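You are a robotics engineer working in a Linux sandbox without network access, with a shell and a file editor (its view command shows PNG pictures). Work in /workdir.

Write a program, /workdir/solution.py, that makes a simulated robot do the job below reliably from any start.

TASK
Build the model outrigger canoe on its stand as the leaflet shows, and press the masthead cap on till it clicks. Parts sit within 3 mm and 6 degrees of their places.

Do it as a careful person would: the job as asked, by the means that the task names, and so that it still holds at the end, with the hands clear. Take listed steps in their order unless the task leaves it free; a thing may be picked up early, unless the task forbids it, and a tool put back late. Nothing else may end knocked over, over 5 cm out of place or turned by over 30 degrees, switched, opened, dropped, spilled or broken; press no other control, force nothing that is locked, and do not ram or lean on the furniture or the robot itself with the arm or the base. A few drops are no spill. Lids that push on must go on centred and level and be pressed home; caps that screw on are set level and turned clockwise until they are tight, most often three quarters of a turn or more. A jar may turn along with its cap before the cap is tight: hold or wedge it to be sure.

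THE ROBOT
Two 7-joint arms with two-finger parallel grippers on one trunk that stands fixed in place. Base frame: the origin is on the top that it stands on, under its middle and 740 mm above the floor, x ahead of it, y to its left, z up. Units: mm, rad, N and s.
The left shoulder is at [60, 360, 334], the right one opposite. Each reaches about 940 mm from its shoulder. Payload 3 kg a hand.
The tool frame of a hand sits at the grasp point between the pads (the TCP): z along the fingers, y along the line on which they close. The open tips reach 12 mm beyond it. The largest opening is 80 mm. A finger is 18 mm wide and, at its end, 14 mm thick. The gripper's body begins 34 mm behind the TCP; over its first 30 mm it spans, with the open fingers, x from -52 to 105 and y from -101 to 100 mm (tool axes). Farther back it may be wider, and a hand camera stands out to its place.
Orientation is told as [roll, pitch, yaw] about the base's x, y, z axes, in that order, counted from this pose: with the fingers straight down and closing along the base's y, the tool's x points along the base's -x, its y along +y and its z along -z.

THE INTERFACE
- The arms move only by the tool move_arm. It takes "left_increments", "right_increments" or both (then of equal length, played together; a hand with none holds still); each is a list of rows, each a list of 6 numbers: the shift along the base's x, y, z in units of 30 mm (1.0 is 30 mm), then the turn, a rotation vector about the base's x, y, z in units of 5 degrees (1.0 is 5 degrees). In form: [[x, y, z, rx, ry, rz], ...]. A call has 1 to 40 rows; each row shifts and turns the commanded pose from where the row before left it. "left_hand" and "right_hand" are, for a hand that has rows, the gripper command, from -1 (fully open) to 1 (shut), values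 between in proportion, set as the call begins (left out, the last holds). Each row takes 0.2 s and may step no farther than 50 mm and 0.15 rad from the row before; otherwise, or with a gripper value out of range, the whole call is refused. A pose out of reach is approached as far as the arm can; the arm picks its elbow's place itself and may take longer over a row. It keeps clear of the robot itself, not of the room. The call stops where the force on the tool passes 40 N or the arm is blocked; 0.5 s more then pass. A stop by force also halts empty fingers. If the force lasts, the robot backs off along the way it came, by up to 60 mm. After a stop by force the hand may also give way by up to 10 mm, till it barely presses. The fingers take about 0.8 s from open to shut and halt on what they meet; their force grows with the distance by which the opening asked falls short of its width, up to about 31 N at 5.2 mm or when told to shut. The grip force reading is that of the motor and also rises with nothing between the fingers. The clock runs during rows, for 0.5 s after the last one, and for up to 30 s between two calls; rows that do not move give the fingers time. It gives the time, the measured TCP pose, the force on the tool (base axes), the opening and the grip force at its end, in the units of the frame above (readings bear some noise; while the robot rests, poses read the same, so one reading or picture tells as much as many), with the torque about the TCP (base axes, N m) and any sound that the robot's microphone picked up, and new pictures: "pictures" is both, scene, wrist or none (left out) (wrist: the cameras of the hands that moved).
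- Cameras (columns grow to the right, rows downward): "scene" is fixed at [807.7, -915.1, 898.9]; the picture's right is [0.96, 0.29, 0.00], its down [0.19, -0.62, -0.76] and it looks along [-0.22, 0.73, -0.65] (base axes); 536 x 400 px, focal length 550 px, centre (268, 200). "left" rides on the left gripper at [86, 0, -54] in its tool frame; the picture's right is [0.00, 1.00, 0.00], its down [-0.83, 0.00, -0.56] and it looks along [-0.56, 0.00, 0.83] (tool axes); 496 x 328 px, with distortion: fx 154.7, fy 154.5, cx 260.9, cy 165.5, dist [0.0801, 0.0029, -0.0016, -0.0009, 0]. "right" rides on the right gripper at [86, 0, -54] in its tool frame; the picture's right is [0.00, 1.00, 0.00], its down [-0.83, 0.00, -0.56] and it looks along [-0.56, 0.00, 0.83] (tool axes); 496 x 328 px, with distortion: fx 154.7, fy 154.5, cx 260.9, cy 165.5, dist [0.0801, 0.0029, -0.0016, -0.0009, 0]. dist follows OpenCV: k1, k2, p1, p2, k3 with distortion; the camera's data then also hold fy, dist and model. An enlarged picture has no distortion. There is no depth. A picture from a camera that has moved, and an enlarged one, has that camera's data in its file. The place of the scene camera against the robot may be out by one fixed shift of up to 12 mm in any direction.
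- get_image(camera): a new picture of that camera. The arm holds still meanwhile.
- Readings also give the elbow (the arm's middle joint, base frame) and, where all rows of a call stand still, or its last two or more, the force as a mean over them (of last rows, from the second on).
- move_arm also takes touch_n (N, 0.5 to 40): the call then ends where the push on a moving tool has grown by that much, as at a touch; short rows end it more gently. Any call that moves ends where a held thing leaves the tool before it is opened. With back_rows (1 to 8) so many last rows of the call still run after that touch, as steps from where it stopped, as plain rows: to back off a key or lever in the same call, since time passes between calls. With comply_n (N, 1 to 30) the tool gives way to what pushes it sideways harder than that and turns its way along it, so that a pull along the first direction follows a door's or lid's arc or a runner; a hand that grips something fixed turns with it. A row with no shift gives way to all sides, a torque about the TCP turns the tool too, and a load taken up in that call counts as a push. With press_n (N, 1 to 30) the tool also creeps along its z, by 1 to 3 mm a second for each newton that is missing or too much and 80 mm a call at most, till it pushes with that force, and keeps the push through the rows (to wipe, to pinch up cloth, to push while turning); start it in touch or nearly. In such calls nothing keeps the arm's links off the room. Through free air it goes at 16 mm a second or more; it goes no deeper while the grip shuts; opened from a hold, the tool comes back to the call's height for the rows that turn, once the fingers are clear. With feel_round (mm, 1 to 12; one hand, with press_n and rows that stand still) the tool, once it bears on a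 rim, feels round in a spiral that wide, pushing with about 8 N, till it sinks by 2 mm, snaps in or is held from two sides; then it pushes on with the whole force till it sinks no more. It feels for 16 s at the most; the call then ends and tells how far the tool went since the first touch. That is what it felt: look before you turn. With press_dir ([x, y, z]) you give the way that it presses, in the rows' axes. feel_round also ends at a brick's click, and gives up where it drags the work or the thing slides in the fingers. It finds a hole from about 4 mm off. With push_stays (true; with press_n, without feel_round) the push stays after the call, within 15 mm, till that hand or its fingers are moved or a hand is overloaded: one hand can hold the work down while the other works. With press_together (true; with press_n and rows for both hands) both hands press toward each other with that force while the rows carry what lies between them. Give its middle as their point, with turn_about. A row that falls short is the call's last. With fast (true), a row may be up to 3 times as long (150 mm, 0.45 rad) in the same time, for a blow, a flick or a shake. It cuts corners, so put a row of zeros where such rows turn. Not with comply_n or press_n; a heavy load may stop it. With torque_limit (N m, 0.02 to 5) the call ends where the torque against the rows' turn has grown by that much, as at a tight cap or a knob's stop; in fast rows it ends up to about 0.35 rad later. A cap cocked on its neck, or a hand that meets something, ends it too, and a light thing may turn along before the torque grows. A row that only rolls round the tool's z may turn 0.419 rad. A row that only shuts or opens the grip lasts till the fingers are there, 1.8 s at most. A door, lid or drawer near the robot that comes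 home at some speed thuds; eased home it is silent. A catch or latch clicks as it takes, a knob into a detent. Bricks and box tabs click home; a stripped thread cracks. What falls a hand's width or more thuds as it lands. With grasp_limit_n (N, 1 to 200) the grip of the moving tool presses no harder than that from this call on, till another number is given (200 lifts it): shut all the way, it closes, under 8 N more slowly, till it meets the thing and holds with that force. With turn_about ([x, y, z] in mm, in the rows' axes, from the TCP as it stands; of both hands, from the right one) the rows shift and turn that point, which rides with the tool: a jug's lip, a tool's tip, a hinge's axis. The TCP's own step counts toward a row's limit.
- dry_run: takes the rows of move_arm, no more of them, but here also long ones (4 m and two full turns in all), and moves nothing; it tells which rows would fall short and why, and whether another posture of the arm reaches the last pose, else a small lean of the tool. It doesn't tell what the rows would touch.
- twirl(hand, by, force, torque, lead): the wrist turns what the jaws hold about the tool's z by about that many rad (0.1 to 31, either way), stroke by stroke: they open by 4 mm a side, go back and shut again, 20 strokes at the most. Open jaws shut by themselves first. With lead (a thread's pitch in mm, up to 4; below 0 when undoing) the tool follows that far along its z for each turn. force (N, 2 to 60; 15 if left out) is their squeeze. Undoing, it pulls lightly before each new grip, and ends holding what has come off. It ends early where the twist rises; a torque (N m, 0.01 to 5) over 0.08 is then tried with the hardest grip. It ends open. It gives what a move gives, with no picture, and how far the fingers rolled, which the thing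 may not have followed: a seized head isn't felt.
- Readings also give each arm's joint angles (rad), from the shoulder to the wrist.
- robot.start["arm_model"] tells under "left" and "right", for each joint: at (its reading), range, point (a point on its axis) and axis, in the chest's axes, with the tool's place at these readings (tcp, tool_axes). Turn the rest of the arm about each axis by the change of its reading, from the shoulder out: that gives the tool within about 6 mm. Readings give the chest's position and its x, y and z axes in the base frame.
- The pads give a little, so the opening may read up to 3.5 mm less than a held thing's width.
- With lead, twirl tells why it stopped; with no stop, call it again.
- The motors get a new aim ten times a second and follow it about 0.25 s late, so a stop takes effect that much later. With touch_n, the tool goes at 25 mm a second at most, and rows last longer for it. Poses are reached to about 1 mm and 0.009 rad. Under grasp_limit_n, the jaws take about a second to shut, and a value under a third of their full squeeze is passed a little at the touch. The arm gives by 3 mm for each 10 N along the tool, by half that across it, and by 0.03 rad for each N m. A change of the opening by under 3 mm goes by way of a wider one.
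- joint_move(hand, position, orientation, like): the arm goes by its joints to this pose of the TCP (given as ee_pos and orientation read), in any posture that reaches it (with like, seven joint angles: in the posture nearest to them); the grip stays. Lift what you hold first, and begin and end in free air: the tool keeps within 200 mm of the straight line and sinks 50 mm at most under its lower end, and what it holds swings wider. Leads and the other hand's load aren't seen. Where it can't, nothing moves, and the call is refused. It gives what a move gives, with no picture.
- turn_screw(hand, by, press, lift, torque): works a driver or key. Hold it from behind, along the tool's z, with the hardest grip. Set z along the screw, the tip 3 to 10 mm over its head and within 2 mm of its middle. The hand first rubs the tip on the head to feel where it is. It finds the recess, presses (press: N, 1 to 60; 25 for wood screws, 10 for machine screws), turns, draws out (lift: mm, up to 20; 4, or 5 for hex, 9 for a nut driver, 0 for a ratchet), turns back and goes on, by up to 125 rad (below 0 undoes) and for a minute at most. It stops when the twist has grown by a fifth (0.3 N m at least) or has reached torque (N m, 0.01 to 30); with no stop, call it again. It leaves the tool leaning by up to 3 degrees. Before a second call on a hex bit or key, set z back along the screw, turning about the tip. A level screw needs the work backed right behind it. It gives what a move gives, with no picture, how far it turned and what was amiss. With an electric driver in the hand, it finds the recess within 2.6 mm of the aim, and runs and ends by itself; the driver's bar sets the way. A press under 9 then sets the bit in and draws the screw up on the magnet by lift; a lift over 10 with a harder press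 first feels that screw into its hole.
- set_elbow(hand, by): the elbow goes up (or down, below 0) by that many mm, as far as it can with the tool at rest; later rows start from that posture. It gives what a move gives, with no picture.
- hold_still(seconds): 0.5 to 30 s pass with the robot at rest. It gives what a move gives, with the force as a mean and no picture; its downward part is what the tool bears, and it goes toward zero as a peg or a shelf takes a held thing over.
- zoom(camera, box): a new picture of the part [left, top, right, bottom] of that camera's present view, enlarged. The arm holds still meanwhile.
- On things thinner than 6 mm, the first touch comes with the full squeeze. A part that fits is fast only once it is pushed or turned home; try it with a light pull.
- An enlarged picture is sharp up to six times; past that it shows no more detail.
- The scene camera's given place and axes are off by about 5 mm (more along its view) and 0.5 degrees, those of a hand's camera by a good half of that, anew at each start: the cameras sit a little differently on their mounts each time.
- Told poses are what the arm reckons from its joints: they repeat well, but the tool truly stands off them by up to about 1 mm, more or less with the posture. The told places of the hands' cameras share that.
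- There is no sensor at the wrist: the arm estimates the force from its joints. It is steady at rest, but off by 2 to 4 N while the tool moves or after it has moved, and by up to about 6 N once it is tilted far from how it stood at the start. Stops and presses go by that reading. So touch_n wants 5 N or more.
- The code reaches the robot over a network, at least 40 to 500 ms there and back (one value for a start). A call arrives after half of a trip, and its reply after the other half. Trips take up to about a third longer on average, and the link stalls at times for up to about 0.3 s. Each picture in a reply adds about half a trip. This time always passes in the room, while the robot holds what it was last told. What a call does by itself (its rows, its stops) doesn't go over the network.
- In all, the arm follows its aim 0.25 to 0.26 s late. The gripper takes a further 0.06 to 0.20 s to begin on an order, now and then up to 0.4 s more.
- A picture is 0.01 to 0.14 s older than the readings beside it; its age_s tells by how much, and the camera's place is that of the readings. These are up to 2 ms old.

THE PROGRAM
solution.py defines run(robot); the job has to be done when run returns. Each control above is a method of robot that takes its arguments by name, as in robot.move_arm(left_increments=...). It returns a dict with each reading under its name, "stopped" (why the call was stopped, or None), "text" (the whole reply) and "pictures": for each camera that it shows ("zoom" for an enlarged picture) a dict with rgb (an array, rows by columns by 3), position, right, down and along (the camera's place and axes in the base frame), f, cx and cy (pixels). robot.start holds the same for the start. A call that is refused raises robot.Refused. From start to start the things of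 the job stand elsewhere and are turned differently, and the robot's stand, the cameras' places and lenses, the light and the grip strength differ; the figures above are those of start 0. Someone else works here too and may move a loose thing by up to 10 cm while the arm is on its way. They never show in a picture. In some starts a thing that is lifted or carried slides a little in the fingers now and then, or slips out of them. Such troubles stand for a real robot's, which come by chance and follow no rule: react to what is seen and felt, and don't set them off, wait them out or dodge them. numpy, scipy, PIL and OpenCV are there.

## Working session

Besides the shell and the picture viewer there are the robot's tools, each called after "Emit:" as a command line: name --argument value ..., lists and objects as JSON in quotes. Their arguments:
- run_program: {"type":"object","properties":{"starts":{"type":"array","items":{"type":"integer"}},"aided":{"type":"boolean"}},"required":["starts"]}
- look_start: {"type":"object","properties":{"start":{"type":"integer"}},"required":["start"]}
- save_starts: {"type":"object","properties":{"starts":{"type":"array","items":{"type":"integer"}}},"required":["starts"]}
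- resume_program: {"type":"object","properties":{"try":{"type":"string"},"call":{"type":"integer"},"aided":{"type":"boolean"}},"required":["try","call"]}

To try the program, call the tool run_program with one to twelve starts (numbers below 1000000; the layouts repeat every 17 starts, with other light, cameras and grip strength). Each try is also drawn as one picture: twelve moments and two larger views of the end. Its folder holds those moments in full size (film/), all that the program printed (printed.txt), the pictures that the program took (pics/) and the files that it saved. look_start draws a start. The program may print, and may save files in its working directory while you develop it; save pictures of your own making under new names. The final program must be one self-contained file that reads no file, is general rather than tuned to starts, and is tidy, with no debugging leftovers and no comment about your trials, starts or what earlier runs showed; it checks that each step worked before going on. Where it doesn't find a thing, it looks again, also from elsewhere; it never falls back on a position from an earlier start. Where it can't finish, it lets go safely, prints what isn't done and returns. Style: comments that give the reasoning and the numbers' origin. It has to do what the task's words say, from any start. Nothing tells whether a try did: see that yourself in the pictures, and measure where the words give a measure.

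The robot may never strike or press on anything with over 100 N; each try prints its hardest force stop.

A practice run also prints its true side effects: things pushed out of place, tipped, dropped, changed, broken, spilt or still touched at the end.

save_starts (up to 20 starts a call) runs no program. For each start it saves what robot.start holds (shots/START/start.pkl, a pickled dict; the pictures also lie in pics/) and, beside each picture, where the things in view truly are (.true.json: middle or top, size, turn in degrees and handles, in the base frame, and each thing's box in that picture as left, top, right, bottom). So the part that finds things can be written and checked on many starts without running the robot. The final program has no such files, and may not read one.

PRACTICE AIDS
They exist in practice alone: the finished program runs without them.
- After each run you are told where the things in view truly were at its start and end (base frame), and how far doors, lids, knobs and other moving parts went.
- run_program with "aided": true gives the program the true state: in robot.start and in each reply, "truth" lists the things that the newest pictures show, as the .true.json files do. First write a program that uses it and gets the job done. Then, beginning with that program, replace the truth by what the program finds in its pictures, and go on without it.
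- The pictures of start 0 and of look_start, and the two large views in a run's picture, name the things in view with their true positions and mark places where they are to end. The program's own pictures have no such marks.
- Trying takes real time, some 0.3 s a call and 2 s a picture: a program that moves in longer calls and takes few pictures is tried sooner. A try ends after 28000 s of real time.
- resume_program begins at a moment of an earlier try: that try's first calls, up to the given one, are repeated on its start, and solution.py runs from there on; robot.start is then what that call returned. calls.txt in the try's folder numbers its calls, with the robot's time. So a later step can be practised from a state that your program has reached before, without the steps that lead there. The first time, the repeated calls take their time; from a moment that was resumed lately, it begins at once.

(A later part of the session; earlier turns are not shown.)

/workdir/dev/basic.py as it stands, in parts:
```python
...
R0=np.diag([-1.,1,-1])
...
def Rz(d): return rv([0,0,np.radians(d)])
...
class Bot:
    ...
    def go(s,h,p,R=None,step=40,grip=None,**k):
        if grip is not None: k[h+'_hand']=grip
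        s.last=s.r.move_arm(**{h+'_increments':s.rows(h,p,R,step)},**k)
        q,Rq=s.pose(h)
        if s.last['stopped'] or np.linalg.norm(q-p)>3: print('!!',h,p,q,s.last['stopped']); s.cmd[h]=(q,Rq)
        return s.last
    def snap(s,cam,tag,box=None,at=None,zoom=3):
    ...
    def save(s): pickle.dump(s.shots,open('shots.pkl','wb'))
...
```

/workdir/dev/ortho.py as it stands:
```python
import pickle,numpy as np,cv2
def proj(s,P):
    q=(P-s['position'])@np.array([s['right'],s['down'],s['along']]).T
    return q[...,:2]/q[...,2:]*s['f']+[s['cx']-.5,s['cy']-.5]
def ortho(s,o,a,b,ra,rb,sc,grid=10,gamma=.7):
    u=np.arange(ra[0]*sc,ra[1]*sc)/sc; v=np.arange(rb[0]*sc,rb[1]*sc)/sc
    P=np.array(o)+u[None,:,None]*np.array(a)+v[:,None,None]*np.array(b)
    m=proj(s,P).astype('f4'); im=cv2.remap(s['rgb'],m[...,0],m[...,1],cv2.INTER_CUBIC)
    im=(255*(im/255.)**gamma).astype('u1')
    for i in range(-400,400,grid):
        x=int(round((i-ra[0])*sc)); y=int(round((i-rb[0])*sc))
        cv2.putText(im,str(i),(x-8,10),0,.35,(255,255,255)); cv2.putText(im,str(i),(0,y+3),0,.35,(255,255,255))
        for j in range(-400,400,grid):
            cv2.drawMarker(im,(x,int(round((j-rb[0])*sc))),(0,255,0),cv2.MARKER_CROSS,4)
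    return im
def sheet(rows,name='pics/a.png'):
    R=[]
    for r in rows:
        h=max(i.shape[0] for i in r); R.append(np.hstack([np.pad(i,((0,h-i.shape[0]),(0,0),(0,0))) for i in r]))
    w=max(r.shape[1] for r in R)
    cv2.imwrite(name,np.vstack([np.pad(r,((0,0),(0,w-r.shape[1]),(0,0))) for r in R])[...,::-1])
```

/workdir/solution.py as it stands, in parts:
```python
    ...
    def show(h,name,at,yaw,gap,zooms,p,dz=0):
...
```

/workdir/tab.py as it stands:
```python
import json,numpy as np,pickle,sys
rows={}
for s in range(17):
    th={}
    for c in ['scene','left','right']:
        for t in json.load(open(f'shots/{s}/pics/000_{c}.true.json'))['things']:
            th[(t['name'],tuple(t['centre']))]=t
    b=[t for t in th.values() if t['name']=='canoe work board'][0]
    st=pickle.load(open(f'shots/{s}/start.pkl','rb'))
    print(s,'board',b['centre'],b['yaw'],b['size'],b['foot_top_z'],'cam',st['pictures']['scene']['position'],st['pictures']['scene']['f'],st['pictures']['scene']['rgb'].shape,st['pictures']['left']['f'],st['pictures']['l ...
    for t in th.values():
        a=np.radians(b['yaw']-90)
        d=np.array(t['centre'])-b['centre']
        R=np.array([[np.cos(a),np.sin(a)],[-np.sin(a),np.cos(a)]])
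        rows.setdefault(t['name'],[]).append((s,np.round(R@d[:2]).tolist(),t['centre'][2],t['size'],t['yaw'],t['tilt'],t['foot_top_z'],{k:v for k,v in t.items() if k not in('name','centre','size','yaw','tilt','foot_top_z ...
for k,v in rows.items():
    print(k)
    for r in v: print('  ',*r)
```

View /workdir/pics/a.png

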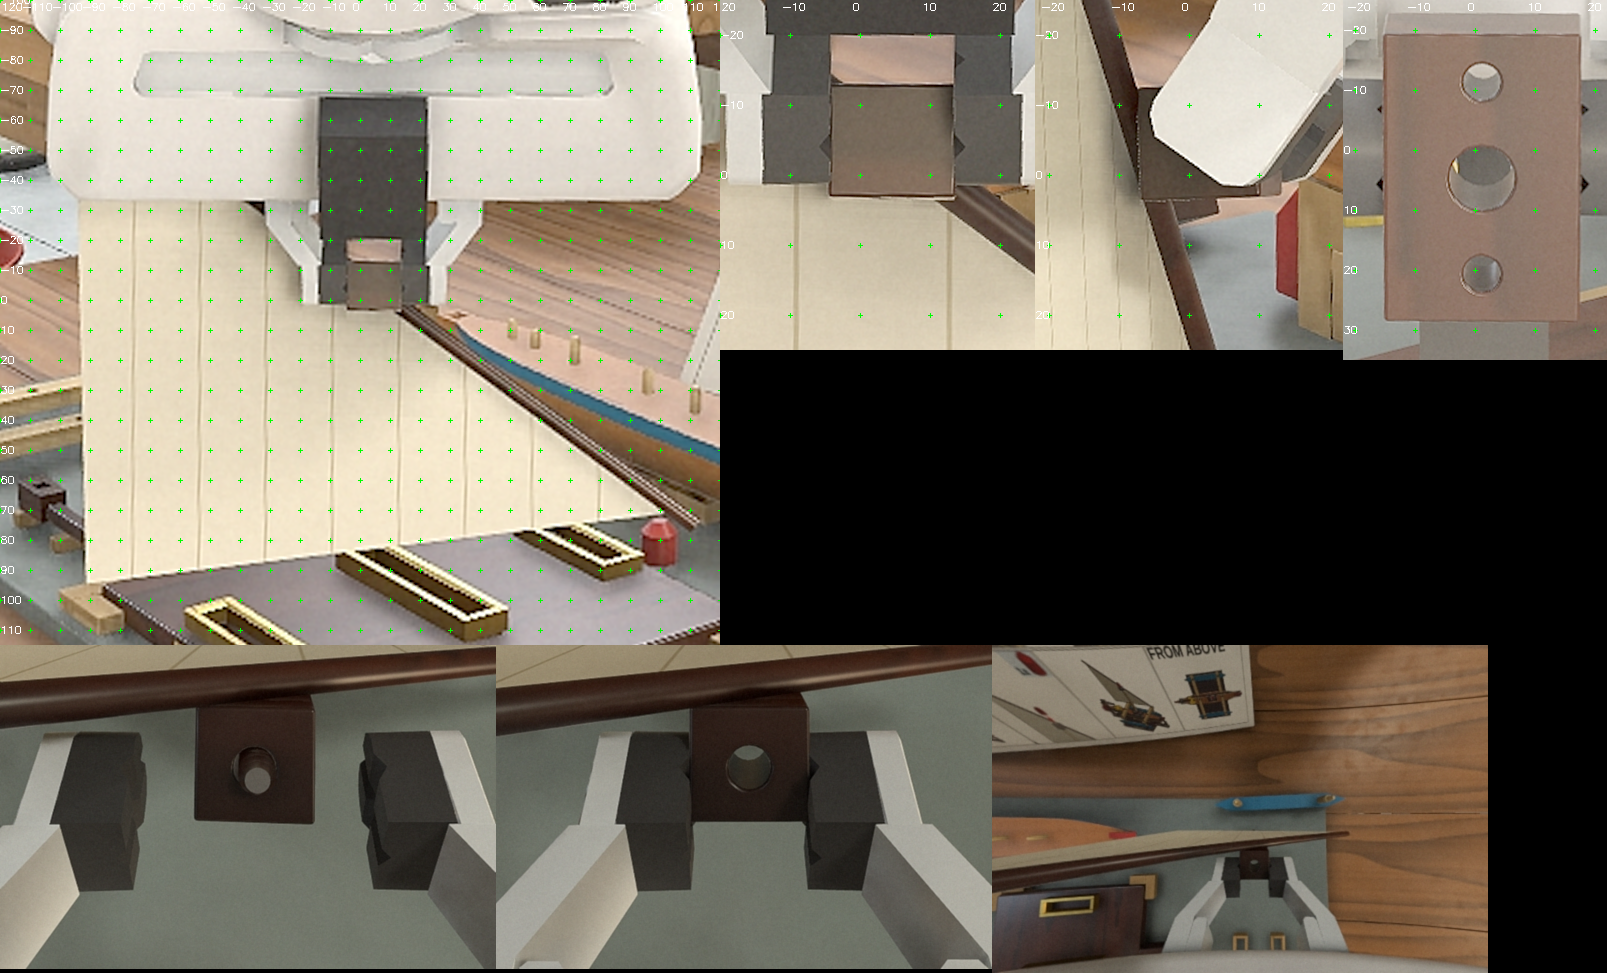

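```bash
mkdir -p /workdir/src; cd /workdir
cat > src/10_geometry.py <<'E'
import itertools

import cv2
import numpy as np
from scipy.spatial import ConvexHull, cKDTree
from scipy.spatial.transform import Rotation

# ----------------------------------------------------------------------------------------------
# Poses: 4 x 4 matrices in the base frame, lengths in mm, angles in degrees.
# ----------------------------------------------------------------------------------------------

X, Y, Z = np.eye(3)


def unit(v):
    v = np.asarray(v, float)
    return v / np.maximum(np.linalg.norm(v, axis=-1, keepdims=True), 1e-12)


def turn(vector):
    """The rotation matrix of a rotation vector in degrees."""
    return Rotation.from_rotvec(vector, degrees=True).as_matrix()


def turn_of(matrix):
    return Rotation.from_matrix(matrix).as_rotvec(degrees=True)


def pose(position=(0, 0, 0), rotation=np.eye(3)):
    result = np.eye(4)
    result[:3, :3], result[:3, 3] = rotation, position
    return result


def inverse(p):
    return pose(-p[:3, 3] @ p[:3, :3], p[:3, :3].T)


def apply(p, points):
    return np.asarray(points, float) @ p[:3, :3].T + p[:3, 3]


def shifted(p, by):
    return pose(p[:3, 3] + by, p[:3, :3])


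def nudge(frame, six):
    """The motion that shifts by six[:3] along the axes of frame and turns by six[3:] about them."""
    return frame @ pose(six[:3], turn(six[3:])) @ inverse(frame)


def difference(a, b):
    """Where b stands as seen from a: three shifts and a rotation vector."""
    d = inverse(a) @ b
    return np.r_[d[:3, 3], turn_of(d[:3, :3])]


def swing(a, b):
    """The shortest rotation that takes direction a to direction b."""
    return Rotation.align_vectors([b], [a])[0].as_matrix()


def angle(a, b):
    return np.degrees(np.arccos(np.clip(unit(a) @ unit(b), -1, 1)))


# ----------------------------------------------------------------------------------------------
# Shapes: unions of painted convex solids. They serve for seeing and for keeping clear alike.
# ----------------------------------------------------------------------------------------------

def box(x, y, z, bevel=0.0):
    """Corners of a box. A single number stands for a span that is centred on zero."""
    spans = [(-s / 2, s / 2) if np.isscalar(s) else sorted(s) for s in (x, y, z)]
    corners = np.array(list(itertools.product(*spans)), float)
    if not bevel:
        return corners
    inward = -bevel * np.sign(corners - corners.mean(0))
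    return np.vstack([corners + inward * (1 - axis) for axis in np.eye(3)])


def lathe(profile, at=(0, 0), sides=24):
    """Points of a round body about an upright axis, from (diameter, height) pairs."""
    a = np.arange(sides) * 2 * np.pi / sides
    return np.vstack([np.c_[at[0] + d / 2 * np.cos(a), at[1] + d / 2 * np.sin(a), np.full(sides, z)]
                      for d, z in profile])


def plate(outline, y):
    """Points of a plate with an (x, z) outline that spans y."""
    return np.array([(x, side, z) for x, z in outline for side in y], float)


def fence(at, inner, wall, z):
    """The four bars round a rectangular slot."""
    (x, y), (a, b) = at, np.divide(inner, 2)
    return ([box((x - a - wall, x + a + wall), (y + s * b, y + s * (b + wall)), z) for s in (-1, 1)]
            + [box((x + s * a, x + s * (a + wall)), (y - b, y + b), z) for s in (-1, 1)])


def bore(diameter, x, z):
    """Both mouths of an upright round hole, each as (outline, outward normal)."""
    return [(lathe([(diameter, height)], (x, 0)), way * Z) for height, way in zip(z, (-1, 1))]


def mortise(side, z):
    corners = np.array([(1, 1, 0), (-1, 1, 0), (-1, -1, 0), (1, -1, 0)]) * side / 2
    return [(corners + height * Z, way * Z) for height, way in zip(z, (-1, 1))]


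class Solid:
    def __init__(self, paint, points):
        hull = ConvexHull(points)
        _, first, face = np.unique(hull.equations.round(4) + 0.0, axis=0, return_index=True,
                                   return_inverse=True)
        self.paint, self.points, self.planes = paint, points, hull.equations[first]
        self.triangles, self.normals = points[hull.simplices], hull.equations[:, :3]
        self.middle = (points.min(0) + points.max(0)) / 2
        self.radius = np.linalg.norm(points - self.middle, axis=1).max()
        self.edges = [(*points[np.delete(hull.simplices[i], k)], self.normals[i], self.normals[j])
                      for i, row in enumerate(hull.neighbors) for k, j in enumerate(row)
                      if i < j and face[i] != face[j]]

    def outside(self, points):
        """How far points lie outside the nearest face (below zero: inside)."""
        return (points @ self.planes[:, :3].T + self.planes[:, 3]).max(1)

    def cast(self, origin, rays):
        """Distance along each ray to the solid (inf: a miss), and the normal there."""
        height = self.planes[:, :3] @ origin + self.planes[:, 3]
        slope = rays @ self.planes[:, :3].T + 1e-12
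        t = -height / slope
        entries = np.where(slope < 0, t, -np.inf)
        near, far = entries.max(1), np.where(slope > 0, t, np.inf).min(1)
        return np.where((near < far) & (near > 0), near, np.inf), self.planes[entries.argmax(1), :3]


class Shape:
    def __init__(self, solids, mouths=()):
        self.solids = [Solid(paint, points) for paint, points in solids]
        edges = [edge for s in self.solids for edge in s.edges]
        paints = [s.paint for s in self.solids for _ in s.edges]
        outer = len(edges)
        for outline, normal in mouths:
            for a, b in zip(outline, np.roll(outline, 1, 0)):
                edges.append((a, b, normal, unit(outline.mean(0) - (a + b) / 2)))
                paints.append(self.solids[0].paint)
        self.edges, self.edge_paint = np.array(edges), np.array(paints)
        self.is_mouth = np.arange(len(edges)) >= outer
        # Facets that meet at under 50 degrees are bevels or stand for a round surface.
        self.is_crease = (self.edges[:, 2] * self.edges[:, 3]).sum(1) < np.cos(np.radians(50))
        points = np.vstack([s.points for s in self.solids])
        self.corners = points[ConvexHull(points).vertices]
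        self.middle = (points.min(0) + points.max(0)) / 2
        self.radius = np.linalg.norm(points - self.middle, axis=1).max()


class Thing:
    """A shape at a place. Its pose is None as long as it has not been found."""

    def __init__(self, name, shape, where=None):
        self.name, self.shape, self.pose = name, shape, where

    @property
    def middle(self):
        return apply(self.pose, self.shape.middle)

    @property
    def corners(self):
        return apply(self.pose, self.shape.corners)


def cast(things, origin, rays):
    """What rays meet first: distance, paint (-1: nothing), normal, and the index of the thing."""
    depth, normal = np.full(len(rays), np.inf), np.zeros((len(rays), 3))
    paint, which = np.full(len(rays), -1), np.full(len(rays), -1)
    for index, thing in enumerate(things):
        start, local = apply(inverse(thing.pose), origin), rays @ thing.pose[:3, :3]
        for solid in thing.shape.solids:
            to = solid.middle - start
            near = np.flatnonzero(to @ to - (local @ to) ** 2 < solid.radius ** 2)
            if len(near):
                t, n = solid.cast(start, local[near])
                first = t < depth[near]
                hit = near[first]
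                depth[hit], normal[hit] = t[first], n[first] @ thing.pose[:3, :3].T
                paint[hit], which[hit] = solid.paint, index
    return depth, paint, normal, which


E
cat > src/20_kit.py <<'E'
# ----------------------------------------------------------------------------------------------
# The kit. All sizes were measured in enlarged pictures of the parts. A part's x runs along its
# length (toward the bow, where it has one) and its z points up as it sits in the model.
# ----------------------------------------------------------------------------------------------

GREY, TABLE, PINE, DARK, BRASS, TEAK, BLUE, RED, YELLOW, CLOTH, PAPER, ROBOT = range(12)
BOARD_TOP = 12.0
DECK = 44.0         # over the bottom of the keel; the shoulders of the floats' posts are level with it


def keel(length):
    return np.vstack([box(length, 12, (1.2, 11)), box(length - 2.4, 9.6, (0, 1.2))])


def peg(x, foot, top):
    return lathe([(5.2, foot), (5.2, top - 2.5), (2.8, top)], (x, 0))


def board_shape():
    pine = fence((-120, -60), (12.8, 80.8), 4, (12, 20))                # hull's cradle
    for y in (225, 280):                                                # floats' cradles
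        pine += fence((65, y), (50.8, 12.8), 4, (12, 20))
    pine += fence((70, 332), (11, 11), 5, (12, 32))                     # mast's cup
    pine += [box((x - 3.5, x + 3.5), (-317, -238), (12, 19)) for x in (16, 124)]    # booms' rails
    pine += [box((120, 140), (y - 3, y + 3), (12, 19)) for y in (-185, -150)]       # tiller's rails
    pine += [box((-137, -123), (-267, -253), (12, 48))]                             # rudder's rest
    pine += [box((-130 + 3.5 * s, -130 + 7 * s), (-280, -267), (12, 48)) for s in (-1, 1)]
    for s, t in itertools.product((-1, 1), repeat=2):                   # corners round the stand
        pine += [box((55 + 75 * s, 55 + 109 * s), (85.6 * t, 97.6 * t), (12, 20)),
                 box((55 + 97 * s, 55 + 109 * s), (63.6 * t, 85.6 * t), (12, 20))]
    post = [lathe([(11, 12), (11, 112)], (-115, 245)),
            lathe([(5.4, 112), (5.4, 129), (3, 132)], (-115, 245))]
    return Shape([(GREY, box(340, 720, (0, BOARD_TOP)))] + [(GREY, p) for p in post]
                 + [(PINE, p) for p in pine])


def leaflet_shape():
    return Shape([(PAPER, plate([(0, 0), (-3, 0), (-137, 263), (-134, 265)], (-210, 210))),
                  (PAPER, box((-193, -3), 360, (0, 2)))])


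def stand_shape():
    """The origin is on top of the plate, in the middle of the hull's slot."""
    dark = [box(170, 193, (-12, 0), 1), box(320, 24, (-12, 0), 1)]
    dark += [box((146 * s, 156 * s), 10, (0, 30), 0.5) for s in (-1, 1)]
    brass = fence((0, 0), (80.8, 12.8), 4, (0, 8))
    for y in (-80, 80):
        brass += fence((0, y), (50.8, 12.8), 4, (0, 8))
    return Shape([(DARK, p) for p in dark] + [(BRASS, p) for p in brass])


def hull_shape():
    # Stations along the hull: x, half of the beam, depth under the deck.
    stations = [(-146, 6, 17.5), (-130, 12.3, 25), (-115, 16.6, 28.7), (-100, 19.3, 31.3),
                (-80, 21.5, 33), (-50, 22.7, 34), (0, 23, 34), (50, 22.4, 33.7), (80, 20.4, 32.4),
                (100, 17.3, 30.1), (115, 14, 26.9), (130, 9.8, 22), (140, 6.4, 16), (148, 3, 10)]
    section = [(1, 0), (0.985, 0.22), (0.9, 0.5), (0.7, 0.78), (0.25, 1)]
    body = np.array([(x, s * half * w, DECK - depth * d) for x, half, depth in stations
                     for w, d in section for s in (-1, 1)])
    pegs = [(-108, 9), (-90, 9), (-60, 13), (-8, 12), (24, 12), (60, 13)]
    prow = plate([(125, 44), (158, 60), (165.7, 58), (147.5, 33), (145.5, 34)], (-3.5, 3.5))
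    return Shape([(TEAK, body), (TEAK, keel(80)), (RED, prow)]
                 + [(TEAK, p) for p in fence((-153, 0), (8.4, 8.4), 2.8, (30, DECK))]
                 + [(PINE, peg(x, DECK, DECK + height)) for x, height in pegs])


def float_shape():
    body = np.array([(x * s, y * t, z) for x, y, z in
                     [(98, 0.5, 20), (98, 0.5, 14), (73, 10, 20), (73, 10, 10)]
                     for s in (-1, 1) for t in (-1, 1)], float)
    return Shape([(BLUE, body), (BLUE, keel(50))]
                 + [(PINE, lathe([(10, 20), (10, DECK)], (x, 0))) for x in (-60, 60)]
                 + [(PINE, peg(x, DECK, 57)) for x in (-60, 60)])


def boom_shape():
    return Shape([(PINE, box(188, 14, (0, 9)))],
                 [m for x in (-80, 0, 80) for m in bore(6, x, (0, 9))])


def seat_shape():
    return Shape([(YELLOW, box(32, 34, (0, 9)))], bore(6, -9, (0, 9)) + bore(6, 9, (0, 9)))


def block_shape():
    return Shape([(DARK, box(48, 32, (0, 18)))],
                 bore(6.2, -16, (0, 18)) + bore(10.8, 0, (0, 18)) + bore(6.2, 16, (0, 18)))


def rudder_shape():
    """The origin is where the square pin leaves the head."""
    pin = np.vstack([box(6, 6, (-11.8, 0)), box(4.4, 4.4, (-13, -11.8))])
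    tenon = np.vstack([box(6, 6, (20, 34.5)), box(1.2, 1.2, (34.5, 38))])
    blade = plate([(-9.6, 0), (-9.6, -33), (-36, -33), (-36, -14), (-18, 3.7)], (-3, 3))
    return Shape([(TEAK, box((-18, 6), 12, (0, 20))), (TEAK, pin), (TEAK, tenon), (RED, blade)])


def tiller_shape():
    return Shape([(DARK, box(22, 13, (0, 13))), (DARK, box((11, 48), 8, (0, 8), 1.2))],
                 mortise(7, (0, 13)))


def mast_shape():
    return Shape([(PINE, lathe([(7.5, 0), (10, 1.5), (10, 37), (9, 135)])),
                  (PINE, lathe([(5.6, 135), (5.6, 160), (3.4, 162)]))])


def sail_shape():
    """The origin is at the lower mouth of the collar; yard and cloth hang on its port side."""
    tack, peak = np.array([103, 11, -72]), np.array([-108, 11, 92])
    yard = lathe([(6, 0), (6, np.linalg.norm(peak - tack))], sides=16) @ swing(Z, peak - tack).T
    cloth = plate([(94, -67), (-100, 83), (-97, -87)], (10.4, 11.6))
    return Shape([(DARK, box(17.5, 17, (0, 16))), (DARK, yard + tack), (CLOTH, cloth)],
                 bore(6.6, 0, (0, 16)))


def cap_shape():
    return Shape([(RED, lathe([(15, 0), (15, 13), (6, 18)], sides=32))], bore(8, 0, (0,)))


def finger_boxes(gap):
    """Spans (x, y, z) of the fingers in the tool frame: tip, slanted middle (two steps), root."""
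    return [((-wide, wide), sorted((s * (gap / 2 + inner), s * (gap / 2 + outer))), z)
            for s in (-1, 1)
            for wide, inner, outer, z in [(9, 0, 14.5, (-6, 12)), (10, 8.5, 21, (-14, -6)),
                                          (10.5, 11, 26.5, (-36, -14))]]


def fingers_shape(gap):
    """The fingers and the palm as they hide things from a camera, a little oversize."""
    spans = finger_boxes(gap) + [((-19, 19), (-102, 102), (-50, -34))]
    return Shape([(ROBOT, box(*[(low - 0.8, high + 0.8) for low, high in span])) for span in spans])


E
cat > src/30_vision.py <<'E'
# ----------------------------------------------------------------------------------------------
# Pictures, and laying shapes over them.
# ----------------------------------------------------------------------------------------------

class View:
    """An enlarged picture (these have no distortion) with the pose of its camera."""

    def __init__(self, picture, mount=np.eye(4), white=None, hands=(), station=None):
        axes = np.array([picture["right"], picture["down"], picture["along"]]).T
        self.told = pose(picture["position"], Rotation.from_matrix(axes).as_matrix())
        self.pose = self.told @ mount
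        self.f = picture["f"]
        self.centre = np.array([picture["cx"], picture["cy"]]) - 0.5    # pixel 0 spans 0 to 1
        self.rgb = np.asarray(picture["rgb"], np.float32)
        self.size = np.array(self.rgb.shape[1::-1])
        self.white = white          # the colour of the grey board in this camera
        self.hands = list(hands)    # fingers that may hide something
        self.station = station      # pictures taken without moving in between share one
        self.maps = {}

    @property
    def eye(self):
        return self.pose[:3, 3]

    def project(self, points):
        local = apply(inverse(self.pose), points)
        depth = np.maximum(local[..., 2], 1.0)
        return local[..., :2] * (self.f / depth)[..., None] + self.centre, depth

    def rays(self, pixels):
        local = np.c_[(np.reshape(pixels, (-1, 2)) - self.centre) / self.f,
                      np.ones(np.size(pixels) // 2)]
        return unit(local @ self.pose[:3, :3].T)

    def on_level(self, pixels, height):
        rays = self.rays(pixels)
        return self.eye + rays * ((height - self.eye[2]) / np.minimum(rays[:, 2:], -1e-3))

    def shows(self, pixels, border=0):
        return ((pixels >= border) & (pixels <= self.size - 1 - border)).all(-1)

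    def flow(self, points, frame):
        """How pixels move (n, 2, 6) when their points are nudged in frame."""
        local = apply(inverse(self.pose), points)
        axes = self.pose[:3, :3].T
        slope = axes[None, :2] - (local[:, :2] / local[:, 2:])[..., None] * axes[2]
        slope *= (self.f / local[:, 2])[:, None, None]
        lever = np.radians(np.cross((points - frame[:3, 3])[:, None], slope))
        return np.concatenate([slope @ frame[:3, :3], lever @ frame[:3, :3]], 2)

    def likeness(self, paint):
        """For each pixel, from 0 to 1, how well its colour suits a paint."""
        if ("paint", paint) not in self.maps:
            self.maps["paint", paint] = likeness(cv2.GaussianBlur(self.rgb, (0, 0), 1.0),
                                                 self.white, paint)
        return self.maps["paint", paint]

    def edge_maps(self, paint, blur):
        """For 12 directions, how near a pixel is to an edge that has the paint behind it."""
        if (paint, blur) not in self.maps:
            if blur:
                reach = cv2.getStructuringElement(cv2.MORPH_ELLIPSE, (2 * (blur // 2) + 1,) * 2)
                maps = [cv2.blur(cv2.dilate(m, reach), (blur + 1, blur + 1))
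                        for m in self.edge_maps(paint, 0)]
            else:
                smooth = cv2.GaussianBlur(contrast_scale(self.rgb), (0, 0), 1.0)
                dx = cv2.Sobel(smooth, -1, 1, 0, scale=1 / 8)
                dy = cv2.Sobel(smooth, -1, 0, 1, scale=1 / 8)
                xx, xy, yy = (dx * dx).sum(2), (dx * dy).sum(2), (dy * dy).sum(2)
                strength, maps = saturate(np.sqrt(xx + yy)), []
                for a in np.arange(12) * np.pi / 6:
                    c, s = np.float32([np.cos(a), np.sin(a)])
                    share = (c * c * xx + 2 * c * s * xy + s * s * yy) / (xx + yy + 1e-9)
                    behind, before = (cv2.warpAffine(self.likeness(paint),
                                                     np.float32([[1, 0, d * c], [0, 1, d * s]]),
                                                     tuple(self.size)) for d in (2.5, -2.5))
                    maps.append(strength * share ** 4 * suits(behind, before))
            self.maps[paint, blur] = np.array(maps)
        return self.maps[paint, blur]


def contrast_scale(rgb):
    """Square roots of the colours, so that edges count about alike in light and in shade."""
    return np.sqrt(rgb + 4)


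def saturate(slope):
    """Edge strength from 0 to 1. Grain gives slopes near 0.05 a pixel, a clear edge 0.5."""
    return slope ** 2 / (slope ** 2 + 0.17 ** 2)


def suits(behind, before):
    """The worth of an edge, from the likeness to the part's paint behind it and before it."""
    return (0.25 + 0.75 * behind) * (1 - 0.3 * before)


def lookup(image, pixels):
    pixels = np.asarray(pixels, np.float32)
    return cv2.remap(image, pixels[..., 0], pixels[..., 1], cv2.INTER_LINEAR,
                     borderMode=cv2.BORDER_REPLICATE)


class Outline:
    """Points on those edges of some things that a view should show."""

    def __init__(self, view, things, others, most=500):
        found = [self.facing_edges(view, thing) for thing in things]
        a, b, outward, paint, mouth = (np.concatenate(column) for column in zip(*found))
        # Cut the edges into pieces of at most 2 mm, then take one piece every few pixels.
        counts = np.ceil(np.linalg.norm(b - a, axis=1) / 0.5).astype(int)
        edge = np.repeat(np.arange(len(a)), counts)
        share = (np.arange(len(edge)) - np.repeat(np.cumsum(counts) - counts, counts) + 0.5)
        piece = (b - a)[edge] / counts[edge, None]
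        points = a[edge] + piece * share[:, None]
        pixels, depth = view.project(points)
        along = view.project(points + piece)[0] - pixels
        length = np.linalg.norm(along, axis=1) * (view.shows(pixels, 6) & (depth > 20))
        spacing = max(4.0, length.sum() / (1.5 * most))
        pick = np.flatnonzero(np.diff(np.cumsum(length) // spacing, prepend=0))
        edge, points, pixels = edge[pick], points[pick], pixels[pick]
        normal = unit(along[pick] @ [[0, 1], [-1, 0]])
        leaving = view.project(points + 0.1 * outward[edge])[0] - pixels
        normal *= np.where((normal * leaving).sum(1) < 0, -1, 1)[:, None]

        # An edge shows if nothing lies before it and the surfaces on its two sides differ.
        rays = view.rays(np.vstack([pixels, pixels - 1.5 * normal, pixels + 1.5 * normal]))
        hit, colour, facing, _ = cast([*things, *others, *view.hands], view.eye, rays)
        hit, colour, facing = hit.reshape(3, -1), colour.reshape(3, -1), facing.reshape(3, -1, 3)
        differs = (colour[1] != colour[2]) | ((facing[1] * facing[2]).sum(1) < 0.7) | mouth[edge]
        keep = ((hit[0] > np.linalg.norm(points - view.eye, axis=1) - 0.4) & differs
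                & (colour != ROBOT).all(0) & (colour[1] == paint[edge]))
        self.view, self.points, self.pixels = view, points[keep], pixels[keep]
        self.normal, self.paint = normal[keep], paint[edge][keep]
        # A fold between two faces of one paint may not show at all under even light.
        self.sure = ((colour[1] != colour[2]) | mouth[edge])[keep]

    @staticmethod
    def facing_edges(view, thing):
        shape = thing.shape
        a, b, n0, n1 = shape.edges.transpose(1, 0, 2)
        sight = apply(inverse(thing.pose), view.eye) - a
        front0, front1 = (sight * n0).sum(1) > 0, (sight * n1).sum(1) > 0
        keep = np.where(shape.is_mouth, front0, (front0 != front1) | (front0 & shape.is_crease))
        seen, other = np.where(front0[:, None], n0, n1), np.where(front0[:, None], n1, n0)
        outward = np.where((front0 == front1)[:, None] | shape.is_mouth[:, None],
                           other - seen * (seen * other).sum(1)[:, None], n0 + n1)
        return (apply(thing.pose, a[keep]), apply(thing.pose, b[keep]),
                outward[keep] @ thing.pose[:3, :3].T, shape.edge_paint[keep], shape.is_mouth[keep])

    def crossings(self, reach):
        """The picture's edges along each normal: their offsets in pixels and their worth."""
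        steps = np.arange(-reach - 3, reach + 4)
        line = self.pixels[:, None] + steps[:, None] * self.normal[:, None]
        beside = (self.normal @ [[0, 1], [-1, 0]])[:, None]
        if "smooth" not in self.view.maps:
            self.view.maps["smooth"] = cv2.GaussianBlur(self.view.rgb, (0, 0), 0.7)
        colour = sum(lookup(self.view.maps["smooth"], line + d * beside) for d in (-1.5, 0, 1.5)) / 3
        slope = np.linalg.norm(np.gradient(colour, axis=1), axis=2)
        scaled = np.linalg.norm(np.gradient(contrast_scale(colour), axis=1), axis=2)
        like = np.zeros_like(slope)
        for paint in np.unique(self.paint):
            like[self.paint == paint] = lookup(self.view.likeness(paint), line[self.paint == paint])
        low, mid, high = slope[:, 2:-4], slope[:, 3:-3], slope[:, 4:-2]
        peak = (mid >= low) & (mid > high)
        offset = steps[3:-3] + peak * 0.5 * (high - low) / np.maximum(2 * mid - low - high, 1e-6)
        return offset, peak * saturate(scaled[:, 3:-3]) * suits(like[:, :-6], like[:, 6:])


class Fit:
    """Moves things, as one body, till their edges lie on the edges in the views.

    spread tells how far they may be off along and about the axes of frame. Afterwards score is the
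    share of their edges that the pictures bear out, and covariance tells how well each of the six
    ways of moving is pinned down."""

    ARM_ERROR = 0.3     # mm by which the arm's own error differs between nearby postures

    def __init__(self, things, views, others, spread, frame=None, search=True):
        self.things, self.views = things, views
        self.others = [t for t in others if t not in things]
        self.spread = np.array(spread, float)
        self.frame = pose(things[0].middle, things[0].pose[:3, :3]) if frame is None else frame
        self.before = [t.pose for t in things]
        self.change, self.score, self.count = np.zeros(6), 0.0, 0
        self.covariance = np.diag(self.spread ** 2)
        # The last station is taken as true; each other one may be shifted a little against it.
        self.stations = [s for s in dict.fromkeys(v.station for v in views)
                         if s != views[-1].station]
        self.shifts = np.zeros(3 * len(self.stations))
        if search:
            self.search()
        for reach in (7, 4, 3):
            self.polish(reach)

    def move(self, change):
        self.change = change
        for thing, before in zip(self.things, self.before):
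            thing.pose = nudge(self.frame, change) @ before

    def undo(self):
        self.move(np.zeros(6))

    def pivot(self):
        return self.frame @ pose(self.change[:3])

    def outlines(self, most):
        outlines = [Outline(view, self.things, self.others, most) for view in self.views]
        return [o for o in outlines if len(o.points) >= 5]

    def search(self):
        """Narrows a swarm of trial poses down on ever sharper edge maps."""
        random = np.random.default_rng(0)
        covariance = np.diag(self.spread ** 2)
        for round_ in range(9):
            if round_ % 3 == 0:
                outlines, origin = self.outlines(160), self.change
                flows = [o.view.flow(o.points, self.pivot()).astype(np.float32) for o in outlines]
            if not outlines:
                return
            trials = random.multivariate_normal(self.change, covariance, 700)
            trials[0] = self.change
            worth = 0.0
            for o, flow in zip(outlines, flows):
                moved = flow @ (trials - origin).astype(np.float32).T
                scatter = np.median((moved * o.normal[..., None]).sum(1).std(1))
                blur = int(2 ** np.clip(np.round(np.log2(0.7 * scatter + 1e-3)), 2, 5))
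                at = np.rint(moved + o.pixels[..., None]).astype(int)
                u, v = (np.clip(at[:, k], 0, o.view.size[k] - 1) for k in (0, 1))
                way = np.rint(np.arctan2(o.normal[:, 1], o.normal[:, 0]) * 6 / np.pi).astype(int)
                for paint in np.unique(o.paint):
                    k = o.paint == paint
                    found = o.view.edge_maps(paint, blur)[way[k, None] % 12, v[k], u[k]]
                    worth = worth + np.where(o.sure[k], 1.0, 0.4) @ found
            worth = worth / sum(len(o.points) for o in outlines)
            worth -= 0.003 * ((trials / self.spread) ** 2).sum(1)
            best = trials[np.argsort(-worth)[:30]]
            self.move(best[:6].mean(0))
            covariance = 0.9 * np.cov(best.T) + 0.15 * covariance

    def polish(self, reach):
        """Least squares on the nearest edges, within reach pixels of where they are expected."""
        rows, offsets, worths, sure = [], [], [], []
        for o in self.outlines(500):
            slope = (o.view.flow(o.points, self.pivot()) * o.normal[..., None]).sum(1)
            row = np.hstack([slope] + [slope[:, :3] * (o.view.station == s) for s in self.stations])
            o.pixels = o.pixels + o.normal * (row[:, 6:] @ self.shifts)[:, None]
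            offset, worth = o.crossings(reach)
            rows.append(row), offsets.append(offset), worths.append(worth), sure.append(o.sure)
        if not rows:
            return
        rows, offsets, worths, sure = (np.concatenate(c) for c in (rows, offsets, worths, sure))
        state, step = np.r_[self.change, self.shifts], np.zeros(rows.shape[1])
        prior = 1 / np.r_[self.spread, np.full(len(self.shifts), self.ARM_ERROR)] ** 2
        each, trust = np.arange(len(rows)), np.where(sure, 1.0, 0.3)
        for width in np.geomspace(reach / 2, 1.0, 8):
            nearness = worths * np.exp(-0.5 * ((offsets - (rows @ step)[:, None]) / width) ** 2)
            choice = nearness.argmax(1)
            # Neighbouring points share their errors, so each counts as if good to 3 pixels only.
            weight = trust * nearness[each, choice] / 3.0 ** 2
            information = rows.T * weight @ rows + np.diag(prior)
            step = np.linalg.solve(information,
                                   rows.T @ (weight * offsets[each, choice]) - prior * state)
        self.move(self.change + step[:6])
        self.shifts = self.shifts + step[6:]
        self.covariance = np.linalg.inv(information)[:6, :6]
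        close = np.abs(offsets - (rows @ step)[:, None]) < 1.8
        borne_out = np.minimum((worths * close).max(1) / 0.4, 1)
        self.count = int(sure.sum())
        self.score = float(borne_out[sure].sum() / (self.count + 5))


E
cat > src/25_colour.py <<'E'
def likeness(rgb, white, paint):
    return np.full(rgb.shape[:2], 0.9, np.float32)


E
cat > build.sh <<'E'
#!/bin/sh
cd /workdir; cat src/*.py > dev/core.py
E
chmod +x build.sh; ./build.sh
cat > dev/dv.py <<'E'
import sys; sys.path.insert(0,'/workdir/dev')
from core import *
import core, pickle, time, json, glob
from ortho import sheet
np.set_printoptions(suppress=True,precision=2,linewidth=170)
def draw(view,things,others=(),k=1.5,gamma=.7):
    im=cv2.resize((255*(view.rgb/255)**gamma).astype('u1'),None,fx=k,fy=k,interpolation=cv2.INTER_CUBIC)
    o=Outline(view,things,[t for t in others if t not in things],1500)
    for p,s in zip(o.pixels,o.sure):
        cv2.circle(im,tuple(int(round(x)) for x in ((p+.5)*k-.5)*8),4,(0,255,0) if s else (255,0,255),-1,cv2.LINE_AA,3)
    return im
def yaw(p,a): return pose(p,turn(Z*a))
E
python3 - <<'E'
exec(open('dev/dv.py').read())
S=pickle.load(open('runs/009_start5/shots.pkl','rb'))
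B=np.array([555,-140,0.])
board=Thing('b',board_shape(),pose(B)); stand=Thing('s',stand_shape())
ims=[]
for s in S:
    if not s['tag'].startswith('cal'): continue
    v=View(s,hands=[Thing('h',fingers_shape(s['gaps'][s['cam']=='right']),pose(*s['left' if s['cam']=='left' else 'right_pose']))]); stand.pose=yaw(B+[55,0,24],90); board.pose=pose(B); t=time.time()
    f=Fit([stand],[v],[board],[3,3,3,.5,.5,.5],frame=pose(B+[55,0,24]))
    board.pose=nudge(f.frame,f.change)@board.pose
    print(s['tag'],f.change,np.sqrt(np.diag(f.covariance)),round(f.score,2),f.count,round(time.time()-t,2))
    ims.append(draw(v,[stand,board]))
sheet([ims[0:2],[ims[2],ims[11]]])
E
```

```text
calright0 [-2.09  0.43  0.02  0.03  0.04 -0.05] [0.22 0.24 0.4  0.27 0.26 0.14] 0.86 433 0.19
calright1 [-1.48 -1.43  0.52 -0.01 -0.08 -0.05] [0.18 0.3  0.38 0.32 0.28 0.18] 0.86 403 0.16
calright2 [-0.22 -1.48  1.08 -0.04 -0.08 -0.07] [0.21 0.26 0.4  0.36 0.31 0.16] 0.87 447 0.13
calright3 [-1.95  0.24  0.78  0.09 -0.01  0.04] [0.18 0.28 0.39 0.35 0.3  0.12] 0.87 408 0.13
calright4 [-1.4   1.56  0.4   0.11  0.11 -0.06] [0.2  0.27 0.37 0.31 0.28 0.18] 0.83 397 0.12
calright5 [-2.44  0.47  0.41  0.02 -0.02 -0.09] [0.41 0.32 0.61 0.29 0.3  0.2 ] 0.86 442 0.13
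calright6 [-2.12  0.47  0.57 -0.03  0.12 -0.06] [0.21 0.27 0.29 0.3  0.22 0.17] 0.91 395 0.12
calleft0 [ 1.19  0.94 -2.   -0.04  0.14 -0.01] [0.24 0.25 0.41 0.27 0.26 0.14] 0.86 390 0.12
calleft1 [ 0.13  1.66 -1.88 -0.16  0.05 -0.05] [0.2  0.3  0.38 0.29 0.29 0.17] 0.8 409 0.13
calleft2 [-0.68  1.25 -2.2  -0.15 -0.09 -0.11] [0.21 0.26 0.41 0.35 0.31 0.16] 0.83 460 0.13
calleft3 [ 0.57  1.18 -2.6  -0.01  0.07  0.06] [0.19 0.28 0.38 0.3  0.29 0.13] 0.83 402 0.13
calleft4 [ 1.02 -0.23 -2.04 -0.02  0.14  0.05] [0.19 0.29 0.39 0.31 0.28 0.18] 0.81 400 0.13
calleft5 [ 0.75  0.54 -1.46 -0.08  0.01 -0.03] [0.47 0.34 0.65 0.3  0.31 0.21] 0.84 412 0.12
calleft6 [ 1.06  0.97 -1.56 -0.07  0.25  0.07] [0.19 0.28 0.31 0.3  0.22 0.21] 0.89 390 0.12
```

View /workdir/pics/a.png

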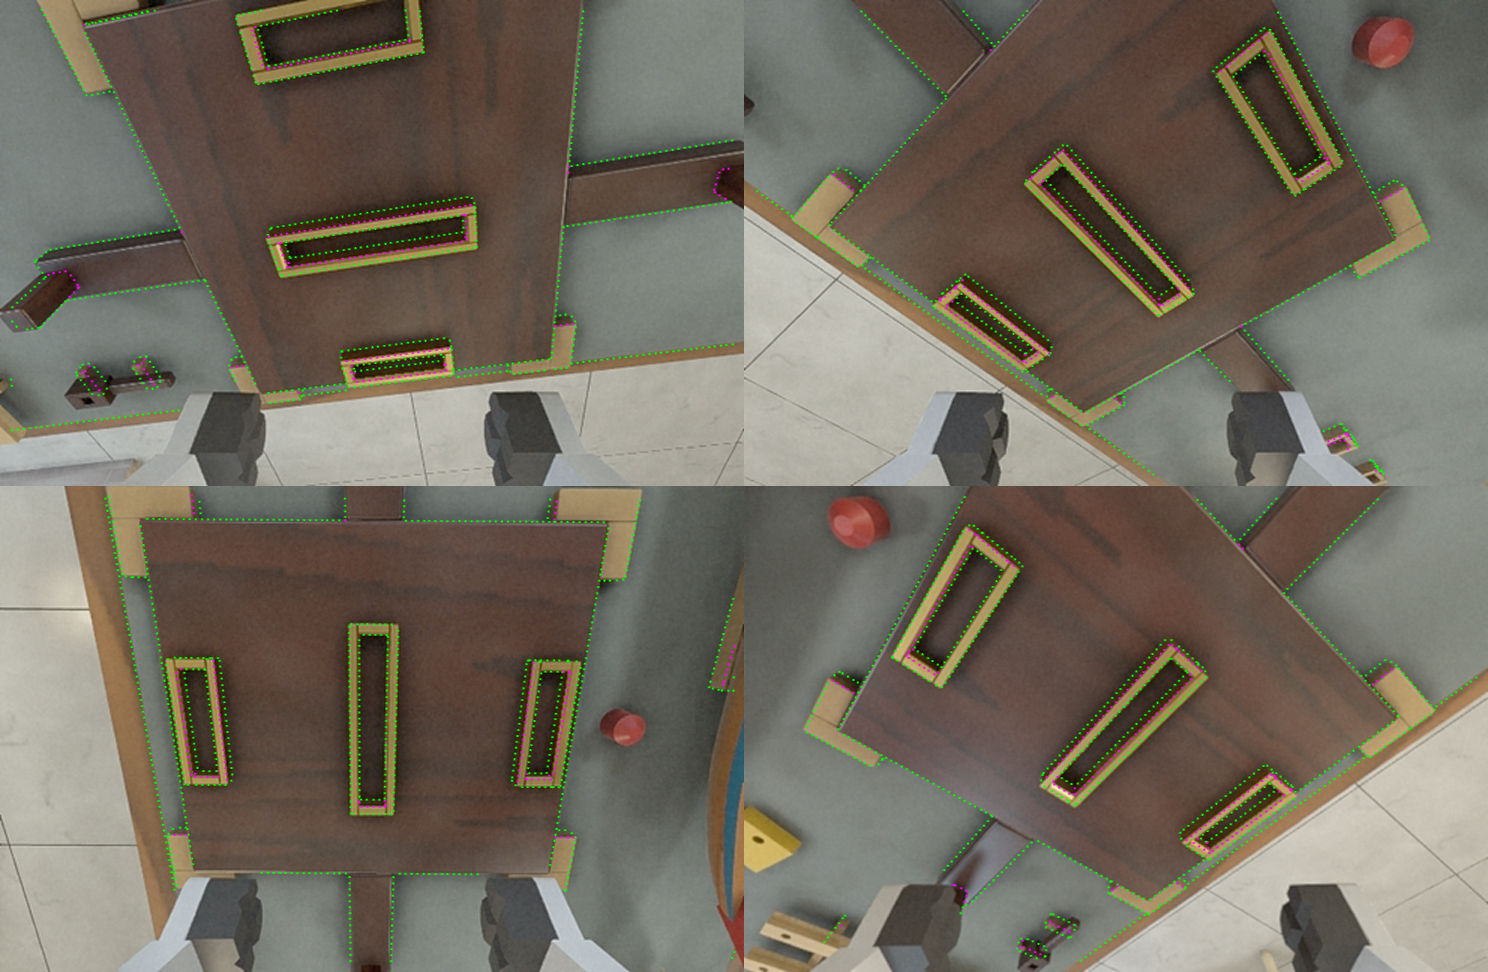

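```bash
cd /workdir; python3 - <<'E'
exec(open('dev/dv.py').read())
from scipy.optimize import least_squares
S=pickle.load(open('runs/009_start5/shots.pkl','rb'))
B=np.array([555,-140,0.])
board=Thing('b',board_shape(),pose(B)); stand=Thing('s',stand_shape())
for cam in('right','left'):
  D=[]
  for s in S:
    if not s['tag'].startswith('cal'+cam): continue
    T=pose(*s['left' if cam=='left' else 'right_pose'])
    v=View(s,hands=[Thing('h',fingers_shape(80),T)]); stand.pose=yaw(B+[55,0,24],90)
    f=Fit([stand],[v],[board],[3,3,3,.5,.5,.5],frame=pose(B+[55,0,24]))
    D.append((v.told,T@pose([86,0,-54],np.array([[0,1,0],[-.827,0,-.5622],[-.5622,0,.827]]).T),inverse(v.told)@stand.pose))
  for k in (0,1):
    def res(x): return np.concatenate([difference(yaw(B+[55,0,24]+x[6:9],90+x[9]),d[k]@pose(x[:3],turn(x[3:6]))@d[2])*[1,1,1,3,3,3] for d in D]+[x/10])
    o=least_squares(res,np.zeros(10)); r=o.fun[:-10].reshape(-1,6)/[1,1,1,3,3,3]
    print(cam,'cam' if k==0 else 'tcp',o.x,r.std(0))
E
cat > solution.py <<'E'
import sys; sys.path.insert(0,'/workdir/dev')
from basic import *
def run(robot):
    b=Bot(robot); tr=robot.start['truth']; pickle.dump(tr,open('truth.pkl','wb'))
    B=np.array([t['centre'] for t in tr if t['name']=='canoe mast'][0])-[70,332,93]
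    log=[]
    def both(pl,pr,Rl=R0,Rr=R0):
        for h,p,R in (('left',pl,Rl),('right',pr,Rr)):
            b.go(h,p,R); log.append((h,b.cmd[h],b.last[h+'_joint angles']))
    both([400,B[1]+330,360],[400,B[1]-330,360])
    b.snap('scene','scene',box=[0,0,536,400])
    for h,s in (('left',1),('right',-1)):
        b.snap(h,'wide',box=[0,0,496,328]); b.snap(h,'near',at=B+[-60,s*330,0],zoom=2.2); b.snap(h,'mid',at=B+[0,s*100,0],zoom=2.2)
    rg=np.random.default_rng(int(abs(robot.start['left_ee_pos'][0])*10))
    for t in tr:
        c=np.array(t['centre']); h='left' if c[1]>B[1] else 'right'
        if t['name'] in('canoe work board','canoe leaflet'): continue
        if t['name']=='cross boom' and c[1]<B[1]-280: continue
        for yw in (0,70 if h=='right' else -40):
            R=Rz(yw)@R0; z=260 if h=='left' or (c[0]<B[0]-100 and c[1]>B[1]-300) else 150
            C=np.r_[c[:2],z+54]+R[:,0]*rg.uniform(20,60); p=C-R@[86,0,-54]; p[0]=max(p[0],390)
            b.go(h,p,R); log.append((h,b.cmd[h],b.last[h+'_joint angles']))
            d=np.linalg.norm(p+R@[86,0,-54]-c)
            b.snap(h,t['name'],at=c,zoom=float(np.clip(d*1.7/(max(t['size'])+30),1.3,6)))
        if abs(c[1]-B[1])<200: b.go(h,[450,B[1]+(330 if h=='left' else -330),330],R0); log.append((h,b.cmd[h],b.last[h+'_joint angles']))
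    b.save(); pickle.dump((robot.start['arm_model'],log),open('log.pkl','wb'))
    open('dry.txt','w').write(str(robot.dry_run(left_increments=[[2,0,0,0,0,0],[30,0,0,0,0,0]]))+'\n'+str(robot.dry_run(left_increments=[[2,0,0,0,0,0]])))
E
```

```text
right cam [ 0.07  1.01  1.5  -0.04 -0.01  0.08 -0.4   0.12 -0.22 -0.12] [0.1  0.09 0.29 0.06 0.05 0.06]
right tcp [-0.24  1.29  0.97 -0.01  0.07 -0.02  0.12  0.3  -0.24  0.05] [0.11 0.09 0.3  0.06 0.07 0.08]
left cam [-0.54 -1.27 -0.87 -0.12  0.02  0.08 -0.12  0.36 -1.66 -0.06] [0.12 0.1  0.2  0.07 0.04 0.06]
left tcp [-0.66 -1.51 -0.48 -0.12  0.06  0.08 -0.02  0.22 -0.53 -0.01] [0.12 0.08 0.25 0.05 0.05 0.07]
```

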